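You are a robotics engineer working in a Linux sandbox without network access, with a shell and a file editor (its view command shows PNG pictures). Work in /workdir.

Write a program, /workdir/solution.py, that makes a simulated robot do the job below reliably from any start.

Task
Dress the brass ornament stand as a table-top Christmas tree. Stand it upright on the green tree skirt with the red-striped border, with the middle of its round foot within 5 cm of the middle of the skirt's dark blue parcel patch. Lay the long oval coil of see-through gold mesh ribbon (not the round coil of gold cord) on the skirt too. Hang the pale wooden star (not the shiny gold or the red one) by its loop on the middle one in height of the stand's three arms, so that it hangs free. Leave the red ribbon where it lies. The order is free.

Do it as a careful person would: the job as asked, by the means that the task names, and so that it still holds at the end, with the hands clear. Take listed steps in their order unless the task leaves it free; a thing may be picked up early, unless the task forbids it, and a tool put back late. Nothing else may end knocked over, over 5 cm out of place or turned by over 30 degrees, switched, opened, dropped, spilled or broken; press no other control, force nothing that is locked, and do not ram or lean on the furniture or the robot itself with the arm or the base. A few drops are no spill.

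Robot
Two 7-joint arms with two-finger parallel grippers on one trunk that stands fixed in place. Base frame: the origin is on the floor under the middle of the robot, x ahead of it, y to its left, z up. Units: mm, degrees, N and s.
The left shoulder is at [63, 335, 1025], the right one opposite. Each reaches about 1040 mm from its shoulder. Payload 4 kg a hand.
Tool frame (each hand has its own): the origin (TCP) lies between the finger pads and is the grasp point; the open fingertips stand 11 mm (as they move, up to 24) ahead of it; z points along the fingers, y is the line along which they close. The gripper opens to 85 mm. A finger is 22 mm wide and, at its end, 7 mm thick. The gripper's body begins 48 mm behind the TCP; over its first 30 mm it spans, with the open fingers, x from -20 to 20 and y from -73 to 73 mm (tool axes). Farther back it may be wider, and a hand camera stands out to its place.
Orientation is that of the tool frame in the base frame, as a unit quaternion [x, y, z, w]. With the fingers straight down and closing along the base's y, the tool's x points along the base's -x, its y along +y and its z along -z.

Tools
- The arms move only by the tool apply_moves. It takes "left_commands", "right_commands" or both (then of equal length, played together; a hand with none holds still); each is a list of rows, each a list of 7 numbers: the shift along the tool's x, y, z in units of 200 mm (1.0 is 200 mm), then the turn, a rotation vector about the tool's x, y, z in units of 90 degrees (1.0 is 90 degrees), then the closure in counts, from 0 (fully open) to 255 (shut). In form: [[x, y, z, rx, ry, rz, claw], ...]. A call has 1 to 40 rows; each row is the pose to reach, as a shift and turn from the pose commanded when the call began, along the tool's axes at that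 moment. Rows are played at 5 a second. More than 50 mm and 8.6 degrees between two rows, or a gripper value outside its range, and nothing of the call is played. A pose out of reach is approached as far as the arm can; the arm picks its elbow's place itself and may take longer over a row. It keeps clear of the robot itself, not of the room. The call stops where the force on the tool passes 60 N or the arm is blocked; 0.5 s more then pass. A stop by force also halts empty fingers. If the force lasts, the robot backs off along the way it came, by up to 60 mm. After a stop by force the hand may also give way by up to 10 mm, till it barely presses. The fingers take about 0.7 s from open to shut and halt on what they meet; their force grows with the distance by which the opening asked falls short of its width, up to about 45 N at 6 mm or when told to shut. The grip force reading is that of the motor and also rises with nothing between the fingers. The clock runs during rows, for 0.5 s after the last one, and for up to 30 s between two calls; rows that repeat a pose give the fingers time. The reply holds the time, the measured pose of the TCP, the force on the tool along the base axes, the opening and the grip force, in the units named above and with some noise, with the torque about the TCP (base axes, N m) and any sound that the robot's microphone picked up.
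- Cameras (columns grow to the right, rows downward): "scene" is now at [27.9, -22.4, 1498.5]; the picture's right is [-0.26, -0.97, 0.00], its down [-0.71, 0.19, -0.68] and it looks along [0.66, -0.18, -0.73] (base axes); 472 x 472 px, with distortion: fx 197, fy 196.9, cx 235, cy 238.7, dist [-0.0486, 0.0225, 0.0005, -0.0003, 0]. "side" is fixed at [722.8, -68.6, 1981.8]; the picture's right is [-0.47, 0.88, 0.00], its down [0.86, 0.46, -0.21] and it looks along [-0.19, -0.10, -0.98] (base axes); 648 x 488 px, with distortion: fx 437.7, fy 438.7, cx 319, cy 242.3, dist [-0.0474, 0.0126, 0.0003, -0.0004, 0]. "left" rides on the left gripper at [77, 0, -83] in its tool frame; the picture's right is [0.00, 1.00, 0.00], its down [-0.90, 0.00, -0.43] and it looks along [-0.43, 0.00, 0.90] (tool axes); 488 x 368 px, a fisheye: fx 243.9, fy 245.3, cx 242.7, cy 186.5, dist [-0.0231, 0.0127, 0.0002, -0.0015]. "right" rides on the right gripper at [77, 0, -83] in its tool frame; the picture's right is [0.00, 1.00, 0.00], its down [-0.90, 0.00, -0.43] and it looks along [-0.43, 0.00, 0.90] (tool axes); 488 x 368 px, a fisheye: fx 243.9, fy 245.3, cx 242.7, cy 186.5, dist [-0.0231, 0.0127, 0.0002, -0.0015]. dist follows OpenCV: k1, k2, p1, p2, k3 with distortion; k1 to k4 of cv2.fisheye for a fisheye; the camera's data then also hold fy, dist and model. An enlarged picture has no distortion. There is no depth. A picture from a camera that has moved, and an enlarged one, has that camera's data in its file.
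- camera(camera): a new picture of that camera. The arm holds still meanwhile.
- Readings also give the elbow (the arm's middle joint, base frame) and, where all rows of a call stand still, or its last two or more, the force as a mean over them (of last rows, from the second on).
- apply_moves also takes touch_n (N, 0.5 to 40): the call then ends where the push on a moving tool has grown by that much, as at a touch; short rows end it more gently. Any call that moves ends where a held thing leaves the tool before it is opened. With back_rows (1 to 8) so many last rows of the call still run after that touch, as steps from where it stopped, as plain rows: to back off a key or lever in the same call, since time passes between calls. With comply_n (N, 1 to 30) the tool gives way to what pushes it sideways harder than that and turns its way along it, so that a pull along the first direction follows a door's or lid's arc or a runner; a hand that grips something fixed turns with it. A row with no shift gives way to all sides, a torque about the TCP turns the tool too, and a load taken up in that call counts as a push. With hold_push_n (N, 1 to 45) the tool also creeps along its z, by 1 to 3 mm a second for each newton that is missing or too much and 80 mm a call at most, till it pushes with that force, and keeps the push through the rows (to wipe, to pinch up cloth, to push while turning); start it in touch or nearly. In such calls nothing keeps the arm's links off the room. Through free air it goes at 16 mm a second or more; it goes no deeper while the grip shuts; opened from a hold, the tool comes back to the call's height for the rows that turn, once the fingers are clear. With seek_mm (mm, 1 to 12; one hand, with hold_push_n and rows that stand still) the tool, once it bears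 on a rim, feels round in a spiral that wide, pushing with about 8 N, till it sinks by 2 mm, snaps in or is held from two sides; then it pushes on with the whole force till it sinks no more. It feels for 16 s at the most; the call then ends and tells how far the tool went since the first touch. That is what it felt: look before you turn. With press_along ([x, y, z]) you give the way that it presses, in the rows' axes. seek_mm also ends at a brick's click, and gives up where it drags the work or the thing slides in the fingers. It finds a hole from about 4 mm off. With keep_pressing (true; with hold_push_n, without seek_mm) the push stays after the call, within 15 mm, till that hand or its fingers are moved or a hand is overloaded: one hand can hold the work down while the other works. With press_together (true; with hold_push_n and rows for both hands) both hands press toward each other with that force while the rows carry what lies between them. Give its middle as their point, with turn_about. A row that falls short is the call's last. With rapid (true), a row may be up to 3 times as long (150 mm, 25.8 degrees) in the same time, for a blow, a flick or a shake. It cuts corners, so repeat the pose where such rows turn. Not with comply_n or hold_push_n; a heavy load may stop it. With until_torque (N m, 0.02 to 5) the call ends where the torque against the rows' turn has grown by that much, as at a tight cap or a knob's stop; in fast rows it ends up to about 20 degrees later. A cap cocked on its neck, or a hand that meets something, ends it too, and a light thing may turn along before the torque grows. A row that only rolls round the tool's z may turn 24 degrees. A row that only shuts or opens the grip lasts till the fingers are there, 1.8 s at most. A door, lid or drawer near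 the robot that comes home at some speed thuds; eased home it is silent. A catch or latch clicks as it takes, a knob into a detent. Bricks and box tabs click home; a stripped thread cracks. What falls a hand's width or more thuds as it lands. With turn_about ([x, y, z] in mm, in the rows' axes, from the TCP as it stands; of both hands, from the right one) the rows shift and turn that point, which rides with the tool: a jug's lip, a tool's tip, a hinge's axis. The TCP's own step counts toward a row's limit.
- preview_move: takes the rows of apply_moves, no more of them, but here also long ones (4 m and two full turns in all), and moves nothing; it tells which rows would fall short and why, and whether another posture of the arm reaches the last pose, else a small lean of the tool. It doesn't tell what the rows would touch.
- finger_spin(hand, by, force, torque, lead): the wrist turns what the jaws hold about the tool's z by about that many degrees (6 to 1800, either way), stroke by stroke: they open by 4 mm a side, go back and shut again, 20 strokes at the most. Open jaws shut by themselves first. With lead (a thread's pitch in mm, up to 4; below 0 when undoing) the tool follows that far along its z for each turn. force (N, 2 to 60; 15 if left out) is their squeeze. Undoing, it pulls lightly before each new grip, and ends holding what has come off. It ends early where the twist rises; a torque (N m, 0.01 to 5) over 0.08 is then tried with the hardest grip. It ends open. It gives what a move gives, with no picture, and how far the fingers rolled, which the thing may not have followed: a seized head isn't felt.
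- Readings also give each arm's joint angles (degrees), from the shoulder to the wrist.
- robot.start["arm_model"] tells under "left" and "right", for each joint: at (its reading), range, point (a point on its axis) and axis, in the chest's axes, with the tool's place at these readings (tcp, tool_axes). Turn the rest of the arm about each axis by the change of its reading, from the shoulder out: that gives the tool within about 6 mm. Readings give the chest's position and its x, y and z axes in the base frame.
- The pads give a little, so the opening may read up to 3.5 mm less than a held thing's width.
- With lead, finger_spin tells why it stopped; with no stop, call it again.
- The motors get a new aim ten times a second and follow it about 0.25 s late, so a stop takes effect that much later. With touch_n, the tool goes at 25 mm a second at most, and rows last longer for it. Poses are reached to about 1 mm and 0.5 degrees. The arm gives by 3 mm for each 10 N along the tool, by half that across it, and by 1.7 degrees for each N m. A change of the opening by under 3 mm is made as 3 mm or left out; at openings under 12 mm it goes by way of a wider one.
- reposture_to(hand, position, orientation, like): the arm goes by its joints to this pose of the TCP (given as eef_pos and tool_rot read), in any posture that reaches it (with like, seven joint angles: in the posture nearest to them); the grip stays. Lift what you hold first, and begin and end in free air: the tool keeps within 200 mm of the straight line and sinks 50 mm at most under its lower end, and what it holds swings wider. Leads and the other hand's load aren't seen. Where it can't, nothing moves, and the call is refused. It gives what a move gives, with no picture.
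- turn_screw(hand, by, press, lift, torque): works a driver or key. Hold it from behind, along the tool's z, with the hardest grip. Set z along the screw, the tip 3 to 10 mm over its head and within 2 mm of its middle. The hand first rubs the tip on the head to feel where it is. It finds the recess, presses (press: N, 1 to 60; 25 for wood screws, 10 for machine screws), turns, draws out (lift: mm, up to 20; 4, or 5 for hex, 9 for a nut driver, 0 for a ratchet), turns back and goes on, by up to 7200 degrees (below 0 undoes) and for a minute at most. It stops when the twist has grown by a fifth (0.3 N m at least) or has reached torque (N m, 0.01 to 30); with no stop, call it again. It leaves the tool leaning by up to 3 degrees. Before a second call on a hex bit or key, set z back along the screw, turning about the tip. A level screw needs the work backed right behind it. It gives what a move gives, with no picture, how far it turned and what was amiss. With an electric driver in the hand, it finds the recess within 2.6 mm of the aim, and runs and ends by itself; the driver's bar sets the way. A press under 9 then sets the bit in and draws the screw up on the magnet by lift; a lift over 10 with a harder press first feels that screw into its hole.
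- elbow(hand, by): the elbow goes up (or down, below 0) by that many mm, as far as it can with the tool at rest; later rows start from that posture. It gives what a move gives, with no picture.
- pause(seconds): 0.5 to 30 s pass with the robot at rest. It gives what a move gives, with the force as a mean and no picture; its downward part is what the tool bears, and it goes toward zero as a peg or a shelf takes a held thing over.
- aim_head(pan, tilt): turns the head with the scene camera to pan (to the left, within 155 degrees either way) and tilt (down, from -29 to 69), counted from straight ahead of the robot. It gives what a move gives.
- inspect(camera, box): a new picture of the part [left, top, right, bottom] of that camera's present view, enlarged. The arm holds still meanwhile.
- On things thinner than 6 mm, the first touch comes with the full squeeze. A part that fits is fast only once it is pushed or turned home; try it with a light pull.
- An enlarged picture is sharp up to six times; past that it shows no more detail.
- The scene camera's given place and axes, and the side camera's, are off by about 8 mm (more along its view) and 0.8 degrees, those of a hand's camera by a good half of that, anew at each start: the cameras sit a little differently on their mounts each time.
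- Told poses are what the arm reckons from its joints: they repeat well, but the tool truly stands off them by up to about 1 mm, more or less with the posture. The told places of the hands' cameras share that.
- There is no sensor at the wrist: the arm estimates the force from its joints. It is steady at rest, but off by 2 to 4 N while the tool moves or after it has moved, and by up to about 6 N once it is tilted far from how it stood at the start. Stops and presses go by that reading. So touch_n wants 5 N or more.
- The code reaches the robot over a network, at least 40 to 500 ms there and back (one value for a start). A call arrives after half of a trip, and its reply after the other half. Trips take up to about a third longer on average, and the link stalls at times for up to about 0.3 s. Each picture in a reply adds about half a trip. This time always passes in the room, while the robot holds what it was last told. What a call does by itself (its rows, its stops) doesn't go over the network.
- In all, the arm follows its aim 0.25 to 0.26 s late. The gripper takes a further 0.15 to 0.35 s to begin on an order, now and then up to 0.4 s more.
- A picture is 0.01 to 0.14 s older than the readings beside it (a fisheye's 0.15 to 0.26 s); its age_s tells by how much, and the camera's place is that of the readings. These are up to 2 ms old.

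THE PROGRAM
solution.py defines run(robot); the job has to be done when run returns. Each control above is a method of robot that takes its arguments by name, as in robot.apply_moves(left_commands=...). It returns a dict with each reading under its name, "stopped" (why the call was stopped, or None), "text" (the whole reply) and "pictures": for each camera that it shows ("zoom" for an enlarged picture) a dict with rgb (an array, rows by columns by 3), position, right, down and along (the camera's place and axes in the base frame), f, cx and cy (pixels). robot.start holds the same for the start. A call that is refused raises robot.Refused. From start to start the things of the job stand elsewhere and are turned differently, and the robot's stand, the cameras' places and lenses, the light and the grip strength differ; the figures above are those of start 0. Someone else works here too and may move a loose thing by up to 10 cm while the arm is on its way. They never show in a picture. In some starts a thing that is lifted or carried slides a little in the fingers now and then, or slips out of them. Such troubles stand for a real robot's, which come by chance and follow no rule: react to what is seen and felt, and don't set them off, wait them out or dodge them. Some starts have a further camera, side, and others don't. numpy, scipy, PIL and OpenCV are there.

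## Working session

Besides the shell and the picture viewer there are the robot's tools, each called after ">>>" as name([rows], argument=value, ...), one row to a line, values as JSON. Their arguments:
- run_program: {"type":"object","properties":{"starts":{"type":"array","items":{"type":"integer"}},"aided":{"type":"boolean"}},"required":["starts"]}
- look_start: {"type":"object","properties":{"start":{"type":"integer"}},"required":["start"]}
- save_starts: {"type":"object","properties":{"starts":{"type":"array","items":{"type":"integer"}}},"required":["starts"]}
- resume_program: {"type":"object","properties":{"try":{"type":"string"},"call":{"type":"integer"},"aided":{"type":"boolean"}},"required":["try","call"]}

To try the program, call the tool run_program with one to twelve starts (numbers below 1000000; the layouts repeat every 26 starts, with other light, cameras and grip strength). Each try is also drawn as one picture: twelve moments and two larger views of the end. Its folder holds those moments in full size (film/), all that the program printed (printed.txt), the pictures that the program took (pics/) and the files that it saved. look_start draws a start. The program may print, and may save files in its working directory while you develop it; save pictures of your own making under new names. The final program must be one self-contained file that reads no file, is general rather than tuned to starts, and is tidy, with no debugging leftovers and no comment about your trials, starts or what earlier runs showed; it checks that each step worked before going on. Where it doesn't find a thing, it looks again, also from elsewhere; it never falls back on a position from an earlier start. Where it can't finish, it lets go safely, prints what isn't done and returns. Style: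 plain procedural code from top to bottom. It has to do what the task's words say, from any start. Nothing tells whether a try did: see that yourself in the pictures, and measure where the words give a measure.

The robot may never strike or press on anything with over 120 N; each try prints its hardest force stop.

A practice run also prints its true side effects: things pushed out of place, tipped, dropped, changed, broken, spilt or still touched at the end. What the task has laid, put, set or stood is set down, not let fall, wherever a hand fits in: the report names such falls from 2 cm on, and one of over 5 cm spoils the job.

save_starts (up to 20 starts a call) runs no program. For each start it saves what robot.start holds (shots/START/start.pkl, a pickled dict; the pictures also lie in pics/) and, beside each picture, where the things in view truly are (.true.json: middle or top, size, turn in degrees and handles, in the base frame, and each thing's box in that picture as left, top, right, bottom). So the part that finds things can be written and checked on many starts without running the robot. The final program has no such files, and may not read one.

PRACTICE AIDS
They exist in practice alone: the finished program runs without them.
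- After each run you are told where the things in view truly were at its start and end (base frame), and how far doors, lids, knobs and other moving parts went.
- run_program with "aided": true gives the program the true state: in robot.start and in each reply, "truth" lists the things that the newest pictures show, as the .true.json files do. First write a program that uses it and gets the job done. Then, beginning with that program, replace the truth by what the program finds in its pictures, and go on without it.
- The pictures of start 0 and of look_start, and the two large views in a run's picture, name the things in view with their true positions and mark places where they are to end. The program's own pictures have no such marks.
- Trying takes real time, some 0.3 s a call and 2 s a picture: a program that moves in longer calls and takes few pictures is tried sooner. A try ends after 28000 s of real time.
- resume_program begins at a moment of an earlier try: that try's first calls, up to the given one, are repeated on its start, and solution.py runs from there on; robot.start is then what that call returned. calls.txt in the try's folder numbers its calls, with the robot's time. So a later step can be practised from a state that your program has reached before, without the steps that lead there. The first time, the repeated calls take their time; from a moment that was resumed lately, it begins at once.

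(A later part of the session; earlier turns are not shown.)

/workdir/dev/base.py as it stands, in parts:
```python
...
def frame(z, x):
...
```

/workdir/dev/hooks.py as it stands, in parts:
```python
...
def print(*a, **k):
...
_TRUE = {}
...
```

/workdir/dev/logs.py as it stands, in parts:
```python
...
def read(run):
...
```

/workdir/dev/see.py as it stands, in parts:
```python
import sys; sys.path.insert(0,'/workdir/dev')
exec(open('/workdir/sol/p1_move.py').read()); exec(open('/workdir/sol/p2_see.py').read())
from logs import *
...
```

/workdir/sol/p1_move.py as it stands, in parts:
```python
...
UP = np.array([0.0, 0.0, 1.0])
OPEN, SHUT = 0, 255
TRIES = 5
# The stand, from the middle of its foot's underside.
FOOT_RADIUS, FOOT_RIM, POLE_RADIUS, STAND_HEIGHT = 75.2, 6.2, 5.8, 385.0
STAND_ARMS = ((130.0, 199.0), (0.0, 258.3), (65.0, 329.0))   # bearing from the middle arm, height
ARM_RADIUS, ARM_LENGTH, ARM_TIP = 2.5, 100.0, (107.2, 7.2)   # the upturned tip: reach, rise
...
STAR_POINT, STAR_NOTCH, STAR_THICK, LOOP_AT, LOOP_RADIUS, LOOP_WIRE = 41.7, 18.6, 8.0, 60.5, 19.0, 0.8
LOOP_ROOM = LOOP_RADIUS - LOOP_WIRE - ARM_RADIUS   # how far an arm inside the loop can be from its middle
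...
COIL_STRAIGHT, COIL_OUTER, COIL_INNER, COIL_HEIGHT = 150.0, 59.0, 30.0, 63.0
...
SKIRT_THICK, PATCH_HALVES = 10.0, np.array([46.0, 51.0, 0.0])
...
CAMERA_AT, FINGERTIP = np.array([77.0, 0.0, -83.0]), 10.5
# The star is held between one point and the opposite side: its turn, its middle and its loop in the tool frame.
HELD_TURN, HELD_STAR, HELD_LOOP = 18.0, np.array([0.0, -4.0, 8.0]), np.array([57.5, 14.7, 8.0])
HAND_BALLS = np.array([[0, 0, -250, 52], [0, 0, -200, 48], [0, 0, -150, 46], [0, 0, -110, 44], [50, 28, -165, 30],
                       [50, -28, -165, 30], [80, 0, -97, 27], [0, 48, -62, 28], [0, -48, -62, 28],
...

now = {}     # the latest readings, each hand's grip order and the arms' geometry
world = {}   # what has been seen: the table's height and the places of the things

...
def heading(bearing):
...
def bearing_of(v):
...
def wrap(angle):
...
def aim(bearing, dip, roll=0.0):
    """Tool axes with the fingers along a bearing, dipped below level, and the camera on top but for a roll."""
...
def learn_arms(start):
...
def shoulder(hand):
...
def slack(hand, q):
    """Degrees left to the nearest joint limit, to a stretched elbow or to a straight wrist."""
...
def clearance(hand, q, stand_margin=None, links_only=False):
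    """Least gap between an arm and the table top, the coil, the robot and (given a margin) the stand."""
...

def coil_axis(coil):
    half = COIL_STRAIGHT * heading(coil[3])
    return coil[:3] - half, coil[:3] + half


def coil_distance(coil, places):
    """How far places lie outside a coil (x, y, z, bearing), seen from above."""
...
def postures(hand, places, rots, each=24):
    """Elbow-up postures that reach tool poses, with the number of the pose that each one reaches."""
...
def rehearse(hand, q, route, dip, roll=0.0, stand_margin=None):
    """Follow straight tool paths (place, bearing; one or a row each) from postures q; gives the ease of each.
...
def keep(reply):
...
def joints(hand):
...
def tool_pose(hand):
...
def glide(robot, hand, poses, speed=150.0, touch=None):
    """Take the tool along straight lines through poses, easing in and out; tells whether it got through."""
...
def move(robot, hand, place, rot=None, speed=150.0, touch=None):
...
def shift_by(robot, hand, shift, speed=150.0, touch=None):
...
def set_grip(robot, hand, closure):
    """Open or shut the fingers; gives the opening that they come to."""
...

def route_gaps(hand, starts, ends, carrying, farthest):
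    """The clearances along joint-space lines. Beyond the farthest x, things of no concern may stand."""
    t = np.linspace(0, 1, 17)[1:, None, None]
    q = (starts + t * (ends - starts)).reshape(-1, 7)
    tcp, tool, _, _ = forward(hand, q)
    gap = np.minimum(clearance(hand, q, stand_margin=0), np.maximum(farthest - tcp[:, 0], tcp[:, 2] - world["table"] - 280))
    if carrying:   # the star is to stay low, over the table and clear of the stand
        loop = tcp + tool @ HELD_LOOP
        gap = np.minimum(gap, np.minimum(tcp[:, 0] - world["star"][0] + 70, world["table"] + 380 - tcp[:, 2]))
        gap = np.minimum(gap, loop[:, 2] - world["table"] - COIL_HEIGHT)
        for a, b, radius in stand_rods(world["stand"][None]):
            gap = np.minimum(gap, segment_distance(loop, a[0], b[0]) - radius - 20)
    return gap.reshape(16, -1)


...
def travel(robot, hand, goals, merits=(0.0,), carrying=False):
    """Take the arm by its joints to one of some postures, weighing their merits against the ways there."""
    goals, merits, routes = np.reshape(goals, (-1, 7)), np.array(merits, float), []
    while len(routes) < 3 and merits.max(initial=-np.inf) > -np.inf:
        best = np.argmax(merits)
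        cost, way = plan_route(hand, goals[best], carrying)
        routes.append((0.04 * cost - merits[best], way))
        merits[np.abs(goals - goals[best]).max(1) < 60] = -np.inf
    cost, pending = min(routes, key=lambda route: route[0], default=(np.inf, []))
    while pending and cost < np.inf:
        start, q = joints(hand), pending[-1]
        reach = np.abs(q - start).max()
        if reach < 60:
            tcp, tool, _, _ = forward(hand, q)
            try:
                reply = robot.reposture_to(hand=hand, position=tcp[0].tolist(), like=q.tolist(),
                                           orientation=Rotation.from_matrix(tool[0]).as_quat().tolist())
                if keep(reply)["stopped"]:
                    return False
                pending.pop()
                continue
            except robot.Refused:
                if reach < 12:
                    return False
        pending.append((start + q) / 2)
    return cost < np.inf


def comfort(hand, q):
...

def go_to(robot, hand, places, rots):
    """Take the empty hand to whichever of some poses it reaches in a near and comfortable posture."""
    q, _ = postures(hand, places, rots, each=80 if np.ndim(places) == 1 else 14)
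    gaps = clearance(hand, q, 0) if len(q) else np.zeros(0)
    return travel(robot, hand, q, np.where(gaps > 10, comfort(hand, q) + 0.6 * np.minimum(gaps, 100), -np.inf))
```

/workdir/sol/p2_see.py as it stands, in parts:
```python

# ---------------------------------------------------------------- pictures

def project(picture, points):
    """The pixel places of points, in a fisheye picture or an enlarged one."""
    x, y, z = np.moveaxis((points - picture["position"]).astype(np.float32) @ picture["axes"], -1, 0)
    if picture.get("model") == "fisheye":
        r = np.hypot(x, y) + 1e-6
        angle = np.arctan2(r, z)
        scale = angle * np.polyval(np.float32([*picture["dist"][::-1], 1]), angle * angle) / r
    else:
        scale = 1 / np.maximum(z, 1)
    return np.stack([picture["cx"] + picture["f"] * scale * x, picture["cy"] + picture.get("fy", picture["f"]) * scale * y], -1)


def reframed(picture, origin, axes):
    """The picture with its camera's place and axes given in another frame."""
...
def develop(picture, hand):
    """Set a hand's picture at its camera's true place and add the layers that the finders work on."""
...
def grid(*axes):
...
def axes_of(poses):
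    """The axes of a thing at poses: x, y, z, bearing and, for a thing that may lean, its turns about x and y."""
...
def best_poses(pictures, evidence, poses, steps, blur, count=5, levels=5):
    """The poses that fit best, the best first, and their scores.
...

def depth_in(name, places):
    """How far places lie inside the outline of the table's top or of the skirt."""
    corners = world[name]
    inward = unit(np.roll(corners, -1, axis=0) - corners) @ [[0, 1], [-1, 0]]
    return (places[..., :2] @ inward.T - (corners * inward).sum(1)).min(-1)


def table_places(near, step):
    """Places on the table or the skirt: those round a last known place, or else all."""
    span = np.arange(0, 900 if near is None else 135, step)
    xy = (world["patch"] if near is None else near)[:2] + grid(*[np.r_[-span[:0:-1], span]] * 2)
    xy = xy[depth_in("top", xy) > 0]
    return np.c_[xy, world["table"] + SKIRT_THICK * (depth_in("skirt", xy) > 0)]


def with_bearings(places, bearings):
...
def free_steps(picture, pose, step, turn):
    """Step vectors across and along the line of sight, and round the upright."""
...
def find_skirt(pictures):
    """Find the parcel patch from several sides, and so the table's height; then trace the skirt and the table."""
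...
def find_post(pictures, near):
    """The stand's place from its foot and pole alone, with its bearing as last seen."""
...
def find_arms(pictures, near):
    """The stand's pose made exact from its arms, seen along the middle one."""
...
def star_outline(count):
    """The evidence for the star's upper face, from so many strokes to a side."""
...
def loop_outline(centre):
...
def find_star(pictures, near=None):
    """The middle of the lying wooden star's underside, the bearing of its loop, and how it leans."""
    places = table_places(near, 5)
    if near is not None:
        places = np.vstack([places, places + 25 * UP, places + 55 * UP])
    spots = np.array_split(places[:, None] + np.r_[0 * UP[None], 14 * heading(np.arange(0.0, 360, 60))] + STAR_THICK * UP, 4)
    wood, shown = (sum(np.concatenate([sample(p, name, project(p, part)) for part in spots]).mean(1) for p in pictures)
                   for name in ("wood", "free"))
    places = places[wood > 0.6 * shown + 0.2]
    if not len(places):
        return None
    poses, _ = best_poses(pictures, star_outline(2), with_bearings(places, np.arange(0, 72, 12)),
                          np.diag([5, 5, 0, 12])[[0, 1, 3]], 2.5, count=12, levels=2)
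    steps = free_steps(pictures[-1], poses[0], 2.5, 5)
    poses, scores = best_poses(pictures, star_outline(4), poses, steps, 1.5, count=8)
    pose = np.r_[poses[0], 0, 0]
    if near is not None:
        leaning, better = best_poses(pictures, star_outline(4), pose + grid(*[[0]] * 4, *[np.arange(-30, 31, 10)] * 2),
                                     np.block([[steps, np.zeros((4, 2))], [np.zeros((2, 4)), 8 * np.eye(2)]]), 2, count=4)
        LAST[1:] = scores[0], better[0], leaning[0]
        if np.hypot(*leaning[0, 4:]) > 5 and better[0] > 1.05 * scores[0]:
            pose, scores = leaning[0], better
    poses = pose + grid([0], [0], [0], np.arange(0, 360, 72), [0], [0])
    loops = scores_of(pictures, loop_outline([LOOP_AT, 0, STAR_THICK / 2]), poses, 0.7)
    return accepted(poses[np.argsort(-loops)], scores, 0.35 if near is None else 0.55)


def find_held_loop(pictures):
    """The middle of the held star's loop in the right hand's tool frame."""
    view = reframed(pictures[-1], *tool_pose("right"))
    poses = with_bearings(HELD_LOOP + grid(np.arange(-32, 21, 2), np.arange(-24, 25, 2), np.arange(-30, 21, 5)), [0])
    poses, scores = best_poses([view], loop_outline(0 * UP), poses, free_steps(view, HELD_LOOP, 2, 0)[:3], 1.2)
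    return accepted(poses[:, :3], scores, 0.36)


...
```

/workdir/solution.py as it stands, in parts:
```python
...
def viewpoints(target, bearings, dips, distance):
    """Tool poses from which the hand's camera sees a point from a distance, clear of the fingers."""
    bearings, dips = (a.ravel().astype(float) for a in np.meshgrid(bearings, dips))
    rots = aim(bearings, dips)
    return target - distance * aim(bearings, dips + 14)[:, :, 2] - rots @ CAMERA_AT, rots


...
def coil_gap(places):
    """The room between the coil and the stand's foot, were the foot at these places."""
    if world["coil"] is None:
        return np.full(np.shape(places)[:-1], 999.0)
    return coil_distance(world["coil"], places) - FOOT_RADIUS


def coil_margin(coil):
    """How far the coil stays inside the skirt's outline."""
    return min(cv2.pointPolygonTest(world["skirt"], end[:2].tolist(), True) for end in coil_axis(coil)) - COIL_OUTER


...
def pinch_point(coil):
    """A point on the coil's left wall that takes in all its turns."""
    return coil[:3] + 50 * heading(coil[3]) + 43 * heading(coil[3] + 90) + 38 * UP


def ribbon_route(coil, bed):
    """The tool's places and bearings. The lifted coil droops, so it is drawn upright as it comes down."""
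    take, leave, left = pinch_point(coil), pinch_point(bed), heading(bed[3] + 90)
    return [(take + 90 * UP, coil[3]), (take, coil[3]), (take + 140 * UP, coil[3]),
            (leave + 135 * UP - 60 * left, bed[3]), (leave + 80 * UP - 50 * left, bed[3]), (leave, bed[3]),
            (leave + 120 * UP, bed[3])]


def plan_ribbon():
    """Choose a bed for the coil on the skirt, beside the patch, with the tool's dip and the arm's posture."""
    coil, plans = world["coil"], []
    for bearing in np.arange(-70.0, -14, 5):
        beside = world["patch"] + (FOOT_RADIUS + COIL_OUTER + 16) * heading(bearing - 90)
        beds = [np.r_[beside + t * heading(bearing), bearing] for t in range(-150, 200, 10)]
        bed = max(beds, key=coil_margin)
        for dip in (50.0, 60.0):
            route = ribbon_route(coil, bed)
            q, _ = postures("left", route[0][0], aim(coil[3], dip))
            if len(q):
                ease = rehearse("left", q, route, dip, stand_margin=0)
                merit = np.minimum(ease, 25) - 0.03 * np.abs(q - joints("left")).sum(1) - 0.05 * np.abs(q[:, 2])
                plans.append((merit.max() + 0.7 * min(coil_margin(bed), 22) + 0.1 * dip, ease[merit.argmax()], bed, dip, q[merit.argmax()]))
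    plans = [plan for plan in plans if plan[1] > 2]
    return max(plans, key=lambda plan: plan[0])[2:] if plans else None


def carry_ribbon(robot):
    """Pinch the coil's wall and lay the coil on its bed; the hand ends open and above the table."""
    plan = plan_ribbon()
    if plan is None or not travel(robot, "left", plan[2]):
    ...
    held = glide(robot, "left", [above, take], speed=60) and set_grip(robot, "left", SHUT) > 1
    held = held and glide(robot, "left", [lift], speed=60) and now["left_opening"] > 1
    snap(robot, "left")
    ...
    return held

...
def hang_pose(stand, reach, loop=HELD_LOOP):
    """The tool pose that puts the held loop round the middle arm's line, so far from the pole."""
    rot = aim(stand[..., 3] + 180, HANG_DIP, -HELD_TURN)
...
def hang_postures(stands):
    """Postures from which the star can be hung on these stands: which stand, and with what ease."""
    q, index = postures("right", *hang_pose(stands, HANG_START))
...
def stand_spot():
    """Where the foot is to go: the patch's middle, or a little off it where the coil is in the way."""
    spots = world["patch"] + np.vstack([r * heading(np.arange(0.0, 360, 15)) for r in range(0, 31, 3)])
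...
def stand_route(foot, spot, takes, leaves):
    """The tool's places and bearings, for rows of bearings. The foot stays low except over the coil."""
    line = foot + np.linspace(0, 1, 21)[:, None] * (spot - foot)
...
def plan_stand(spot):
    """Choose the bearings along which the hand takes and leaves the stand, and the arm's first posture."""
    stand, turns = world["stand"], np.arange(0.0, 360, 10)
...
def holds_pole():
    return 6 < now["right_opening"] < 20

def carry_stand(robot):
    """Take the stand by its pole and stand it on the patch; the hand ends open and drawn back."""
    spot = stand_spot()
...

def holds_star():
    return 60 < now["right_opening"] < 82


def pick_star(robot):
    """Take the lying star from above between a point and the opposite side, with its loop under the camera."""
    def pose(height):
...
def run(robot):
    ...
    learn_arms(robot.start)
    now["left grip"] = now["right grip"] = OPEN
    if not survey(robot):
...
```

```bash
cd /workdir && cp sol/p3_job.py dev/p3_old.py && python3 - <<'EOF'
s=open('sol/p2_see.py').read()
s=s.replace("        LAST[1:] = scores[0], better[0], leaning[0]\n","")
a=s.index('def find_held_loop')
s=s[:a]+'''def find_held_loop(pictures, near):
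    """The middle of the held star's loop in the right hand's tool frame; where it is expected, less evidence will do."""
    view = reframed(pictures[-1], *tool_pose("right"))
    poses = with_bearings(HELD_LOOP + grid(np.arange(-32, 21, 2), np.arange(-24, 25, 2), np.arange(-30, 21, 5)), [0])
    poses, scores = best_poses([view], loop_outline(0 * UP), poses, free_steps(view, HELD_LOOP, 2, 0)[:3], 1.2)
    return accepted(poses[:, :3], scores, 0.25 if np.linalg.norm(poses[0, :3] - near) < 5 else 0.36)


def find_hung_star(pictures, stand):
    """The star's pose under the middle arm, in axes up, across and outward, from where its loop lets it hang."""
    axes = np.stack([UP, heading(stand[3] - 90), heading(stand[3])], 1)
    origin = stand[:3] + (MIDDLE_ARM - LOOP_ROOM - LOOP_AT) * UP
    poses = grid(np.arange(-9, 10, 3), np.arange(-15, 16, 3), np.arange(15, 106, 6), np.arange(-12, 13, 6))
    views = [reframed(picture, origin, axes) for picture in pictures]
    return accepted(*best_poses(views, star_outline(4), poses, np.diag([3, 3, 6, 6]), 2), 0.43)
'''
open('sol/p2_see.py','w').write(s)

s=open('sol/p1_move.py').read()
s=s.replace('''FOOT_RADIUS, FOOT_RIM, POLE_RADIUS, STAND_HEIGHT = 75.2, 6.2, 5.8, 385.0
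STAND_ARMS = ((130.0, 199.0), (0.0, 258.3), (65.0, 329.0))''','''FOOT_RADIUS, FOOT_RIM, POLE_RADIUS, STAND_HEIGHT, MIDDLE_ARM = 75.2, 6.2, 5.8, 385.0, 258.3
STAND_ARMS = ((130.0, 199.0), (0.0, MIDDLE_ARM), (65.0, 329.0))''')
s=s.replace('''# The star is held between one point and the opposite side: its turn, its middle and its loop in the tool frame.
HELD_TURN, HELD_STAR, HELD_LOOP = 18.0, np.array([0.0, -4.0, 8.0]), np.array([57.5, 14.7, 8.0])
''','')
s=s.replace('''
now = {}''','''# To be hung, the star is held between one point and the opposite side: the hand's turn, and the loop in the tool frame.
HELD_TURN, HELD_LOOP = 18.0, np.array([57.5, 14.7, 8.0])

now = {}''')
s=s.replace("np.minimum(tcp[:, 0] - world[\"star\"][0] + 70, world","np.minimum(depth_in(\"top\", tcp), world")
s=s.replace('''def route_gaps(''','''def holds_star():
    return 55 < now["right_opening"] < 82


def route_gaps(''')
s=s.replace('''                if keep(reply)["stopped"]:
                    return False''','''                if keep(reply)["stopped"] or carrying and not holds_star():
                    return False''')
s=s.replace('''def go_to(robot, hand, places, rots):
    """Take the empty hand to''','''def go_to(robot, hand, places, rots, carrying=False):
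    """Take the hand to''')
s=s.replace("0.6 * np.minimum(gaps, 100), -np.inf))","0.6 * np.minimum(gaps, 100), -np.inf), carrying)")
# depth_in belongs to the geometry
t=open('sol/p2_see.py').read()
a=t.index('def depth_in'); b=t.index('def table_places')
s=s.replace('def coil_axis(',t[a:b]+'def coil_axis(')
open('sol/p2_see.py','w').write(t[:a]+t[b:])
open('sol/p1_move.py','w').write(s)
EOF
cat > sol/p3_job.py <<'EOF'


# ---------------------------------------------------------------- looking round

# For each thing: its finder, the height of its middle, the radius to enlarge, and the camera's distance and dips.
SIGHTS = {"stand": (find_stand, 170, 270, 480, (30, 40, 50)), "coil": (find_coil, 30, 0, 450, (35, 45)),
          "star": (find_star, 0, 130, 260, (60, 75, 90))}


def snap(robot, hand, around=None, radius=0.0):
    """A hand's picture, and with it an enlarged one of the ball round a point if that gains detail."""
    pictures = [develop(keep(robot.camera(camera=hand))["pictures"][hand], hand)]
    if radius:
        whole = pictures[0]
        half = whole["f"] * np.arctan2(radius, np.linalg.norm(around - whole["position"]))
        box = np.clip(project(whole, around) + [[-half], [half]], 0, np.array(whole["rgb"].shape[1::-1]) - 1).astype(int)
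        if half < 150 and min(box[1] - box[0]) > 1.2 * half:
            pictures.append(develop(keep(robot.inspect(camera=hand, box=box.ravel().tolist()))["pictures"]["zoom"], hand))
    return pictures


def viewpoints(target, bearings, dips, distance):
    """Tool poses from which the hand's camera sees a point from a distance, clear of the fingers."""
    bearings, dips = grid(bearings, dips).T
    rots = aim(bearings, dips)
    return target - distance * aim(bearings, dips + 14)[:, :, 2] - rots @ CAMERA_AT, rots


def tool_bearing(hand):
    return bearing_of(tool_pose(hand)[1][:, 1]) + 90


def park(robot, hand):
    side = np.sign(shoulder(hand)[1])
    return go_to(robot, hand, shoulder(hand) + [250, 250 * side, 180], aim(25.0 * side, 70.0))


def survey_from(robot, hand, inward):
    """A picture of the table from high up, so far from the hand's shoulder toward the other."""
    place = shoulder(hand) + [330, -inward * np.sign(shoulder(hand)[1]), 215]
    go_to(robot, hand, np.tile(place, (3, 1)), aim(np.zeros(3), np.array([50.0, 55, 60])))
    return snap(robot, hand)


def survey(robot):
    """Raise the hands and find the table, the skirt and, where they show, the other things."""
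    world["table"], pictures = shoulder("left")[2] + 130, []   # until the table is seen, the hands keep high
    for hand in ("right", "left"):
        shift_by(robot, hand, max(shoulder(hand)[2] + 200 - tool_pose(hand)[0][2], 1) * UP)
    for spread in (0, 60, -60):
        for hand, inward in (("right", -80), ("left", -30), ("left", 170), ("right", 120)):
            pictures += survey_from(robot, hand, inward + spread)
        if find_skirt(pictures):
            world.update({name: sight[0](pictures) for name, sight in SIGHTS.items()})
            return True
    return False


def apart(a, b):
    return np.inf if a is None or b is None else np.linalg.norm(a[:2] - b[:2]) + abs(wrap(a[3] - b[3]))


def note(name, found):
    """Keep a thing's pose if it was found; gives how far that is from its last pose."""
    last, world[name] = world[name], world[name] if found is None else found
    return apart(last, found)


def glance(robot, hand, name):
    """Look for a thing round its last place from where the hand is; gives how far off that place it is."""
    finder, middle, radius, _, _ = SIGHTS[name]
    return note(name, finder(snap(robot, hand, world[name][:3] + middle * UP, radius), world[name]))


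def locate(robot, hand, name):
    """Look at a thing from near by; if it is not there, look from another side and then over the whole table."""
    finder, middle, _, distance, dips = SIGHTS[name]
    tried = []
    for inward in (None, None, 150, None, -50, 330, None):
        if inward is not None:
            note(name, finder(survey_from(robot, hand, inward)))
        if world[name] is None:
            continue
        target = world[name][:3] + middle * UP
        bearings = bearing_of(target - shoulder(hand)) + np.arange(-90, 91, 15)
        if name == "coil":   # the mesh shows well only from across its length
            bearings = bearings[np.abs(wrap(2 * (bearings - world["coil"][3]))) > 100]
        others = [b for b in bearings if all(abs(wrap(b - t)) > 25 for t in tried[-2:])]
        go_to(robot, hand, *viewpoints(target, others or bearings, dips, distance))
        tried.append(tool_bearing(hand))
        off = glance(robot, hand, name)
        if off < 40 or off < np.inf and glance(robot, hand, name) < 15:
            return True
    return False


# ---------------------------------------------------------------- the ribbon

def coil_gap(places):
    """The room between the coil and the stand's foot, were the foot at these places."""
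    if world["coil"] is None:
        return np.full(np.shape(places)[:-1], 999.0)
    return coil_distance(world["coil"], places) - FOOT_RADIUS


def coil_margin(coil):
    """How far the coil stays inside the skirt's outline."""
    return depth_in("skirt", np.array(coil_axis(coil))).min() - COIL_OUTER


def ribbon_is_laid():
    return coil_margin(world["coil"]) > -25 and coil_gap(world["patch"]) > -15


def pinch_point(coil):
    """A point on the coil's left wall that takes in all its turns."""
    return coil[:3] + 50 * heading(coil[3]) + 43 * heading(coil[3] + 90) + 38 * UP


def ribbon_route(coil, bed):
    """The tool's places and bearings. The lifted coil droops, so it is drawn upright as it comes down."""
    take, leave, left = pinch_point(coil), pinch_point(bed), heading(bed[3] + 90)
    return [(take + 90 * UP, coil[3]), (take, coil[3]), (take + 140 * UP, coil[3]),
            (leave + 135 * UP - 60 * left, bed[3]), (leave + 80 * UP - 50 * left, bed[3]), (leave, bed[3]),
            (leave + 120 * UP, bed[3])]


def plan_ribbon():
    """Choose a bed for the coil on the skirt, beside the patch, with the tool's dip and the arm's posture."""
    coil, plans = world["coil"], []
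    for bearing in np.arange(-70.0, -14, 5):
        beside = world["patch"] + (FOOT_RADIUS + COIL_OUTER + 16) * heading(bearing - 90)
        bed = max((np.r_[beside + t * heading(bearing), bearing] for t in range(-150, 200, 10)), key=coil_margin)
        for dip in (50.0, 60.0):
            route = ribbon_route(coil, bed)
            q, _ = postures("left", route[0][0], aim(coil[3], dip))
            ease = rehearse("left", q, route, dip, stand_margin=0)
            merit = np.minimum(ease, 25) - 0.03 * np.abs(q - joints("left")).sum(1) - 0.05 * np.abs(q[:, 2])
            merit += 0.7 * min(coil_margin(bed), 22) + 0.1 * dip
            plans += [(merit[k], bed, dip, q[k]) for k in np.flatnonzero(ease > 2)]
    return max(plans, key=lambda plan: plan[0])[1:] if plans else None


def holds_ribbon():
    return now["left_opening"] > 1


def carry_ribbon(robot, wary):
    """Pinch the coil's wall and lay the coil on its bed; the hand ends open and above the table."""
    plan = plan_ribbon()
    if plan is None or not travel(robot, "left", plan[2]):
        return
    bed, dip, _ = plan
    if wary and scores_of(snap(robot, "left"), coil_evidence, world["coil"][None], 5)[0] < 0.13:
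        return
    _, take, lift, over, low, leave, away = [(p, aim(b, dip)) for p, b in ribbon_route(world["coil"], bed)]
    if move(robot, "left", *take, speed=60, touch=12):
        set_grip(robot, "left", SHUT)
        for poses, speed in (([lift], 60), ([over], 110), ([low, leave], 55)):
            if not (holds_ribbon() and glide(robot, "left", poses, speed)):
                break
        place, bearing = tool_pose("left")[0], tool_bearing("left")
        if holds_ribbon() and place[2] > leave[0][2] + 8:
            move(robot, "left", np.r_[place[:2], leave[0][2]], speed=40, touch=8)
        world["coil"] = np.r_[(place - pinch_point(np.r_[0, 0, 0, bearing]))[:2], bed[2], bearing]
        set_grip(robot, "left", 80)
    move(robot, "left", np.r_[tool_pose("left")[0][:2], away[0][2]], speed=80)
    set_grip(robot, "left", OPEN)


def lay_ribbon(robot):
    for attempt in range(TRIES + 1):
        expected = world["coil"]
        if not locate(robot, "left", "coil"):
            return False
        if ribbon_is_laid() or attempt == TRIES:
            return ribbon_is_laid()
        carry_ribbon(robot, wary=attempt == 0 or apart(expected, world["coil"]) > 30)


# ---------------------------------------------------------------- the stand

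POLE_GRIP, POLE_DIP = 85.0, 22.0                       # where the hand takes the pole, and its dip
HANG_DIP, HANG_START, HANG_REACH = 5.0, 150.0, 70.0   # the hand's dip, and the loop's first and last distance from the pole


def hang_pose(stand, reach, loop=HELD_LOOP):
    """The tool pose that puts the held loop round the middle arm's line, so far from the pole."""
    rot = aim(stand[..., 3] + 180, HANG_DIP, -HELD_TURN)
    centre = stand[..., :3] + (MIDDLE_ARM + ARM_TIP[1] / 2) * UP + reach * heading(stand[..., 3])
    return centre - rot @ loop, rot


def hang_postures(stands):
    """Postures from which the star can be hung on these stands: which stand, and with what ease."""
    q, index = postures("right", *hang_pose(stands, HANG_START))
    route = [(hang_pose(stands[index], r)[0], stands[index, 3] + 180) for r in (HANG_START, HANG_REACH, HANG_START + 30)]
    return q, index, rehearse("right", q, route, HANG_DIP, -HELD_TURN)


def stand_spot():
    """Where the foot is to go: the patch's middle, or a little off it where the coil is in the way."""
    spots = world["patch"] + np.vstack([r * heading(np.arange(0.0, 360, 15)) for r in range(0, 28, 3)])
    return spots[np.argmax(np.minimum(coil_gap(spots), 22) - 0.5 * np.linalg.norm(spots - world["patch"], axis=1))]


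def stand_is_placed():
    return np.linalg.norm(world["stand"][:2] - world["patch"][:2]) < 36


def arm_is_in_reach():
    return hang_postures(world["stand"][None])[2].max(initial=0) > 12


def stand_route(foot, spot, takes, leaves):
    """The tool's places and bearings, for rows of bearings. The foot stays low except over the coil."""
    gaps = coil_gap(foot + np.linspace(0, 1, 21)[:, None] * (spot - foot))
    height = SKIRT_THICK + 32 + COIL_HEIGHT * (gaps[1:-1].min() < min(10, gaps[0], gaps[-1]) - 2)
    share = np.clip(np.argmax(gaps < 25) - 1, 0, 20) / 20
    grip, raised = POLE_GRIP * UP + 0 * heading(takes), np.r_[0, 0, world["table"] + height]
    return [(foot + grip - 150 * aim(takes, 10.0)[..., 2], takes), (foot + grip, takes), (foot + grip + 30 * UP, takes),
            ((foot + share * (spot - foot)) * [1, 1, 0] + raised + grip, takes + share * (leaves - takes)),
            (spot * [1, 1, 0] + raised + grip, leaves), (spot + grip + 30 * UP, leaves), (spot + grip, leaves),
            (spot + grip - 150 * aim(leaves, 10.0)[..., 2], leaves)]


def plan_stand(spot):
    """Choose the bearings along which the hand takes and leaves the stand, and the arm's first posture."""
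    stand, turns = world["stand"], np.arange(0.0, 360, 10)
    _, index, ease = hang_postures(with_bearings(spot[None], turns))
    hang_ease = np.array([min(ease[index == k].max(initial=0), 35) for k in range(len(turns))])
    sure = (hang_ease + np.minimum(np.roll(hang_ease, 1), np.roll(hang_ease, -1))) / 2
    worth = sure + 20 * (hang_ease > 14) - 0.1 * np.abs(wrap(turns - turns[np.argmax(sure)]))
    takes = bearing_of(stand[:3] - shoulder("right")) + np.arange(-70.0, 71, 10)
    takes = takes[np.abs(wrap(takes + 180 - stand[3] - STAND_ARMS[0][0])) > 55]   # not under the lowest arm
    q, index = postures("right", stand_route(stand[:3], spot, takes, takes)[0][0], aim(takes, POLE_DIP), each=10)
    leaves = bearing_of(spot - shoulder("right")) + np.arange(-60.0, 61, 10)
    free = clearance("right", q, 0) > 8
    if not free.any():
        return None
    q, takes, leaves = np.repeat(q[free], 13, axis=0), np.repeat(takes[index[free]], 13), np.tile(leaves, free.sum())
    ease = rehearse("right", q, stand_route(stand[:3], spot, takes, leaves), POLE_DIP)
    merit = (np.minimum(ease, 22) + np.interp(stand[3] + leaves - takes, turns, worth, period=360)
             - 0.02 * np.abs(leaves - takes) - 0.02 * np.abs(q - joints("right")).sum(1) - 100 * (ease < 6))
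    best = np.argmax(merit)
    return (takes[best], leaves[best], q[best]) if ease[best] >= 6 else None


def holds_pole():
    return 6 < now["right_opening"] < 20


def take_pole(robot, bearing):
    """Close in on the pole in two steps, looking before each, and grip it."""
    for back, allowed, speed, touch in ((70, 30, 80, None), (0, 15, 35, 8)):
        if note("stand", find_post(snap(robot, "right"), world["stand"])) > allowed:
            return False
        place = world["stand"][:3] + POLE_GRIP * UP - back * aim(bearing, 10.0)[:, 2]
        if not move(robot, "right", place, aim(bearing, POLE_DIP), speed, touch):
            return False
    set_grip(robot, "right", SHUT)
    return holds_pole()


def carry_stand(robot):
    """Take the stand by its pole and stand it on the patch; the hand ends open and drawn back."""
    spot = stand_spot()
    plan = plan_stand(spot)
    if plan is None or not travel(robot, "right", plan[2]):
        return
    take, leave, _ = plan
    if take_pole(robot, take):
        lift, rise, over, low, down = [(p, aim(b, POLE_DIP)) for p, b in stand_route(world["stand"][:3], spot, take, leave)[2:7]]
        for poses, speed in (([lift], 40), ([rise, over], 120), ([low], 60)):
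            if not (glide(robot, "right", poses, speed) and holds_pole()):
                break
        place = tool_pose("right")[0]
        if holds_pole():
            move(robot, "right", np.r_[place[:2], down[0][2] - 25], speed=15, touch=7)
        world["stand"] = np.r_[place[:2], spot[2], world["stand"][3] + tool_bearing("right") - take]
    set_grip(robot, "right", OPEN)
    back = 150 - np.linalg.norm((world["stand"][:3] - tool_pose("right")[0])[:2])
    shift_by(robot, "right", -max(back, 1) * aim(tool_bearing("right"), 10.0)[:, 2], speed=90)


def place_stand(robot):
    for attempt in range(TRIES + 1):
        if not locate(robot, "right", "stand"):
            return False
        if stand_is_placed() and arm_is_in_reach() or attempt == TRIES:
            return stand_is_placed()
        carry_stand(robot)


# ---------------------------------------------------------------- the star

# The ways to take the star between a point and the opposite side, as the hand's turn and dip; the first suits hanging.
GRASPS = [(turn, dip) for dip in (90.0, 65.0, 45.0) for turn in (HELD_TURN, -18.0, 54.0, -54.0, 126.0, -126.0, 162.0, -162.0)]


def grasp_pose(star, grasp, back):
    """The tool pose so far back from where the open fingertips reach the star's underside."""
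    (turn, dip), axes = grasp, axes_of(star)
    rot = aim(turn, dip)
    middle = (STAR_POINT - STAR_POINT * np.cos(np.pi / 5)) / 2 * np.cos(np.radians(5 * turn - 90)) * heading(turn - 90)
    return star[:3] + axes @ (middle + (11 * rot[2, 0] - FINGERTIP * rot[2, 2]) * UP - back * rot[:, 2]), axes @ rot


def choose_grasp(failed):
    """The grasp with room for the hand that has failed least, the plainest first."""
    q, index = postures("right", *zip(*(grasp_pose(world["star"], grasp, 30) for grasp in GRASPS)), each=12)
    if not len(q):
        return GRASPS[0]
    failures = np.array([sum(1 + (other == grasp) for other in failed if (other[0] - grasp[0]) % 180 == 0) for grasp in GRASPS])
    room = np.minimum(clearance("right", q, 0), 4) + np.minimum(slack("right", q), 15)
    return GRASPS[index[np.argmax(room - 0.3 * index - 3 * (index > 0) - 6 * failures[index])]]


def pick_star(robot, failed):
    """Take the lying star and lift it; gives the grasp if it is held. Grasps that do not take are added to failed."""
    grasp = choose_grasp(failed)
    if not go_to(robot, "right", *grasp_pose(world["star"], grasp, 120)):
        failed.append(grasp)
        return None
    ready = all(glance(robot, "right", "star") < allowed and move(robot, "right", *grasp_pose(world["star"], grasp, back), 80, touch)
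                for back, allowed, touch in ((45, 40, None), (25, 12, 7)))
    failed.append(grasp)
    ground, rot = grasp_pose(world["star"], grasp, 0)
    if ready:
        move(robot, "right", ground + 15 * rot[:, 2], speed=12, touch=6)
    if ready and (ground - tool_pose("right")[0]) @ rot[:, 2] < 6:
        shift_by(robot, "right", -4.5 * rot[:, 2], speed=30)   # the fingertips come forward as they close
        set_grip(robot, "right", SHUT)
        if holds_star():
            failed.clear()
    else:
        grasp = None
    move(robot, "right", ground - 100 * rot[:, 2], speed=70)
    return grasp if holds_star() else None


def put_star_down(robot, grasp, place):
    """Lay the held star flat at a free place on the table."""
    poses = [grasp_pose(np.r_[place + 80 * UP, bearing, 0, 0], grasp, 0) for bearing in range(0, 360, 30)]
    go_to(robot, "right", *map(np.array, zip(*poses)), carrying=True)
    height = tool_pose("right")[0][2]
    if holds_star():
        shift_by(robot, "right", (world["table"] - height) * UP, speed=25, touch=6)
    set_grip(robot, "right", OPEN)
    world["star"] = np.r_[tool_pose("right")[0][:2], world["table"], tool_bearing("right") - grasp[0], 0, 0]
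    move(robot, "right", np.r_[tool_pose("right")[0][:2], height + 1], speed=80)


def sight_loop(robot, near):
    """Pictures through the held star's loop, and the loop's middle in the tool frame."""
    tcp, rot = tool_pose("right")
    pictures = snap(robot, "right", tcp + rot @ (HELD_LOOP + [-15, -5, 0]), 60)
    return pictures, find_held_loop(pictures, near) if holds_star() else None


def thread_loop(robot, wary):
    """From in front of the middle arm, pass the loop over it; gives the loop's height above the arm if it is on."""
    pictures, loop = sight_loop(robot, HELD_LOOP)
    if loop is None or note("stand", find_arms(pictures, world["stand"])) == np.inf and wary:
        return None
    stand = world["stand"]
    for reach, touch in ((ARM_TIP[0] + 18, None), (HANG_REACH, 6)):
        glide(robot, "right", [hang_pose(stand, max(reach, ARM_TIP[0] + 14), loop), hang_pose(stand, reach, loop)], 40, touch)
        _, loop = sight_loop(robot, loop)
        if loop is None:
            return None
    tcp, rot = tool_pose("right")
    offset = tcp + rot @ loop - stand[:3] - MIDDLE_ARM * UP
    out, across = offset @ heading(stand[3]), offset @ heading(stand[3] + 90)
    return offset[2] if np.hypot(across, offset[2]) < LOOP_ROOM + 2 and out < ARM_LENGTH - 10 else None


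def thread_star(robot, wary):
    """Bring the held star's loop onto the middle arm, lower it, let go and draw back; tells whether it was let go there."""
    q, _, ease = hang_postures(world["stand"][None])
    if not travel(robot, "right", q, np.where(ease > 5, comfort("right", q) + 0.5 * np.minimum(ease, 20), -np.inf), True):
        return False
    for _ in range(3):
        start, height = tool_pose("right")[0], thread_loop(robot, wary)
        out = heading(world["stand"][3])
        if height is not None:
            shift_by(robot, "right", -max(height + LOOP_ROOM - 2, 0.5) * UP, speed=20)
            set_grip(robot, "right", OPEN)
            shift_by(robot, "right", (HANG_START + 30 - HANG_REACH) * out, speed=60)
            return True
        if not holds_star():
            break
        shift_by(robot, "right", ((start - tool_pose("right")[0]) @ out + 3) * out, speed=30, touch=7)
    return False


def star_hangs(robot):
    """Look for the star under the middle arm, from where the hand is and then from either side."""
    stand = world["stand"]
    middle = stand[:3] + (MIDDLE_ARM - LOOP_AT) * UP + HANG_REACH * heading(stand[3])
    for side in (0, 1, -1):
        if side:
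            go_to(robot, "right", *viewpoints(middle, stand[3] + 180 + side * np.array([10, 25, 40]), (5, 20), 300))
        if find_hung_star(snap(robot, "right", middle, 110), stand) is not None:
            return True
    return False


def hang_star(robot):
    failed, home, wary = [], None, True
    for _ in range(3 * TRIES):
        if not locate(robot, "right", "star"):
            return star_hangs(robot)
        home = world["star"][:3] if home is None else home
        grasp = pick_star(robot, failed)
        if grasp is None:
            set_grip(robot, "right", OPEN)
            continue
        let_go = grasp == GRASPS[0] and thread_star(robot, wary)
        place, expected = tool_pose("right")[0], world["stand"]
        if holds_star():
            put_star_down(robot, grasp, home)
            if grasp == GRASPS[0] and place_stand(robot):
                wary = apart(expected, world["stand"]) > 20
            continue
        if not let_go:
            set_grip(robot, "right", OPEN)
        out = np.linalg.norm(place[:2] - expected[:2])
        if out < HANG_START:
            shift_by(robot, "right", (HANG_START + 30 - out) * heading(expected[3]), speed=60)
        if out < HANG_START + 50 and star_hangs(robot):
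            return True
        world["star"] = np.r_[place[:2], world["table"], 0, 0, 0]
    return False


# ---------------------------------------------------------------- the job

def run(robot):
    now.clear()
    world.clear()
    keep(robot.start)
    learn_arms(robot.start)
    now["left grip"] = now["right grip"] = OPEN
    if not survey(robot):
        print("Nothing is done: the skirt's parcel patch was not found.")
        return
    park(robot, "right")
    laid = lay_ribbon(robot)
    park(robot, "left")
    placed = place_stand(robot)
    hung = world["stand"] is not None and hang_star(robot)
    placed = placed and locate(robot, "right", "stand") and stand_is_placed()
    park(robot, "right")
    expected = world["coil"]
    if not (laid and locate(robot, "left", "coil") and apart(expected, world["coil"]) < 40):
        laid = lay_ribbon(robot)
    park(robot, "left")
    for done, step in ((laid, "the mesh ribbon is not on the skirt"), (placed, "the stand is not on the patch"),
                       (hung, "the wooden star does not hang on the middle arm")):
        if not done:
            print("Not done:", step)
EOF
sed -i 's/    placed = place_stand(robot)/    stood = place_stand(robot)/; s/    placed = placed and locate/    stood = stood and locate/; s/(placed, "the stand/(stood, "the stand/' sol/p3_job.py
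cat > dev/hooks2.py <<'EOF'

# ---- wrap finders and steps for the trace
def _true(name):
    try:
        if name == 'stand':
            st = _TRUE['brass ornament stand']
            return np.array([*(np.array(st['centre']) + 17.5 * heading(st['yaw']))[:2], st['foot_top_z'][0], wrap(st['yaw'] + 115)])
        if name == 'star':
            t = _TRUE['wooden star ornament']; b = wrap(t['yaw'] + 90)
            return np.r_[np.array(t['centre']) * [1, 1, 0] + t['foot_top_z'][0] * UP - 23 * heading(b), b]
        t = _TRUE['gold wired mesh ribbon']; c = np.array(t['corners'])[:, :2]
        v = np.linalg.svd(c - c.mean(0))[2][0]
        return np.r_[t['centre'][:2], t['foot_top_z'][0], bearing_of(v * np.sign(v[0]))]
    except KeyError:
        return None
_accepted = accepted
def accepted(poses, scores, least):
    f = _tb.extract_stack()[-2].name
    name = {'find_coil': 'coil', 'find_star': 'star', 'find_post': 'stand', 'find_stand': 'stand', 'find_arms': 'stand'}.get(f)
    t = _true(name) if name else None
    e = ''
    if t is not None:
        e = poses[0][:4] - t; e[3] = wrap(e[3])
    print('    @', f, poses[0], '%.2f' % scores[0], 'ok' if scores[0] >= least else 'REJECTED', 'err', e)
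    return _accepted(poses, scores, least)
def _wrap_step(name):
    f = globals()[name]
    def g(*a, **k):
        print('  >', name, *[x for x in a[1:] if isinstance(x, (str, bool, tuple, list))], k or '')
        r = f(*a, **k)
        print('  <', name, r, 't%.0f' % now['t'])
        return r
    globals()[name] = g
for _n in ('survey', 'locate', 'carry_ribbon', 'lay_ribbon', 'carry_stand', 'place_stand', 'pick_star', 'put_star_down', 'thread_loop', 'thread_star', 'star_hangs', 'hang_star'):
    _wrap_step(_n)
_scores_of = scores_of
def scores_of(pictures, evidence, poses, blur=0.0):
    s = _scores_of(pictures, evidence, poses, blur)
    if _tb.extract_stack()[-2].name == 'carry_ribbon': print('    @ coil check %.2f' % s[0])
    return s
_survey = survey
def survey(robot):
    r = _survey(robot)
    if r: print('  table %.1f patch' % world['table'], world['patch'], 'true', np.array(_TRUE['tree skirt']['centre'][:2]) + [-34, 84] if 'tree skirt' in _TRUE else '')
    return r
EOF
cat > dev/build.sh <<'EOF'
cd /workdir
if [ "$1" = final ]; then cat sol/p1_move.py sol/p2_see.py sol/p3_job.py > solution.py; else cat sol/p1_move.py sol/p2_see.py sol/p3_job.py dev/hooks.py dev/hooks2.py > solution.py; fi
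python3 -m py_compile solution.py && wc -l solution.py
EOF
bash dev/build.sh; cat dev/events.py
```

```text
1233 solution.py
import sys,re,ast,numpy as np
# list unexpected events: things moving while not held, stops, slides
for f in sys.argv[1:]:
    print('==',f)
    L=open(f+'/trace.txt').read().split('\n'); op={'l':85,'r':85}; last=''
    for i,l in enumerate(L):
        m=re.match(r'\s+#(\d+) t(\d+) (\S+) (\w) p(\[.*?\]) q(\[.*?\]) F(\[.*?\]) o([\d.]+)/(\d+) (.*)',l)
        if m:
            h=m[4]; o=float(m[8])
            if m[10].strip() and 'as much as was asked' not in m[10]: print('  STOP',l[:210])
            elif op[h]<80 and o<80 and abs(o-op[h])>1.5 and o!=58 and not 57<o<60: print('  OPENING',op[h],l[:130])
            op[h]=o; last=l
        elif '## TRUE' in l:
            h='l' if 'ribbon' in l else 'r'
            nxt=L[i+1] if i+1<len(L) else ''
            if op[h]>80 : print('  MOVED',l.strip(),'\n       after',last[:60].strip(),'| next',nxt[:90].strip())
        elif 'REFUSED' in l: print(l[:200])
```

>>> run_program(starts=[0,27], aided=true)

```text
start 0: the program ran to its end; ended at 571 s after 226 calls; force stops 0; side effects: none; picture: runs/014_start0/film.png
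truly, at the start (base frame, mm): brass ornament stand middle [489.0, -442.0, 952.0], turned -144.0 degrees; tree skirt middle [726.0, 65.0, 766.0], its own corners [[579.0, -86.0, 771.0], [580.0, -86.0, 776.0], [579.0, -86.0, 762.0], [579.0, -86.0, 767.0]], 26% lying open; gold wired mesh ribbon middle [708.0, 381.0, 792.0], its own corners [[570.0, 375.0, 760.0], [570.0, 375.0, 823.0], [731.0, 442.0, 823.0], [731.0, 442.0, 760.0]], 14% lying open; wooden star ornament middle [430.0, -103.0, 764.0], turned 180.0 degrees; middle arm of the stand top [536.0, -486.0, 1022.0], turned 61.0 degrees
truly, at the end (base frame, mm): brass ornament stand middle [704.0, 142.0, 962.0], turned 141.0 degrees; tree skirt middle [726.0, 65.0, 766.0], its own corners [[579.0, -86.0, 771.0], [580.0, -86.0, 776.0], [579.0, -86.0, 762.0], [579.0, -86.0, 767.0]], 26% lying open; gold wired mesh ribbon middle [687.0, -46.0, 806.0], its own corners [[594.0, 54.0, 774.0], [589.0, 49.0, 836.0], [742.0, -19.0, 833.0], [737.0, -27.0, 771.0]], 16% lying open; wooden star ornament middle [673.0, 84.0, 978.0], turned -13.0 degrees; middle arm of the stand top [673.0, 85.0, 1032.0], turned -14.0 degrees
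truly, parts that move: right back drawer slides from 0 (shut) to 320 (open) mm: 0 at the start, 0 to 0 on the way, 0 at the end; middle back drawer slides from 0 (shut) to 320 (open) mm: 0 at the start, 0 to 0 on the way, 0 at the end
cpu 62 s

start 27: the program ran to its end; ended at 343 s after 134 calls; force stops 0; side effects: none; picture: runs/014_start27/film.png
truly, at the start (base frame, mm): brass ornament stand middle [462.0, -524.0, 952.0], turned -170.0 degrees; tree skirt middle [726.0, -35.0, 766.0], its own corners [[579.0, -186.0, 771.0], [580.0, -186.0, 776.0], [579.0, -186.0, 762.0], [579.0, -186.0, 767.0]], 26% lying open; gold wired mesh ribbon middle [708.0, 281.0, 792.0], its own corners [[570.0, 275.0, 760.0], [570.0, 275.0, 823.0], [731.0, 342.0, 823.0], [731.0, 342.0, 760.0]], 14% lying open; wooden star ornament middle [430.0, -203.0, 764.0], turned 180.0 degrees; middle arm of the stand top [485.0, -584.0, 1022.0], turned 35.0 degrees
truly, at the end (base frame, mm): brass ornament stand middle [716.0, 43.0, 962.0], turned 141.0 degrees; tree skirt middle [726.0, -35.0, 766.0], its own corners [[579.0, -186.0, 771.0], [580.0, -186.0, 776.0], [579.0, -186.0, 762.0], [579.0, -186.0, 767.0]], 26% lying open; gold wired mesh ribbon middle [695.0, -143.0, 805.0], its own corners [[596.0, -49.0, 771.0], [595.0, -49.0, 834.0], [749.0, -118.0, 833.0], [744.0, -124.0, 771.0]], 15% lying open; wooden star ornament middle [685.0, -14.0, 978.0], turned -14.0 degrees; middle arm of the stand top [685.0, -14.0, 1032.0], turned -14.0 degrees
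truly, parts that move: right back drawer slides from 0 (shut) to 320 (open) mm: 0 at the start, 0 to 0 on the way, 0 at the end; middle back drawer slides from 0 (shut) to 320 (open) mm: 0 at the start, 0 to 0 on the way, 0 at the end
cpu 39 s
```

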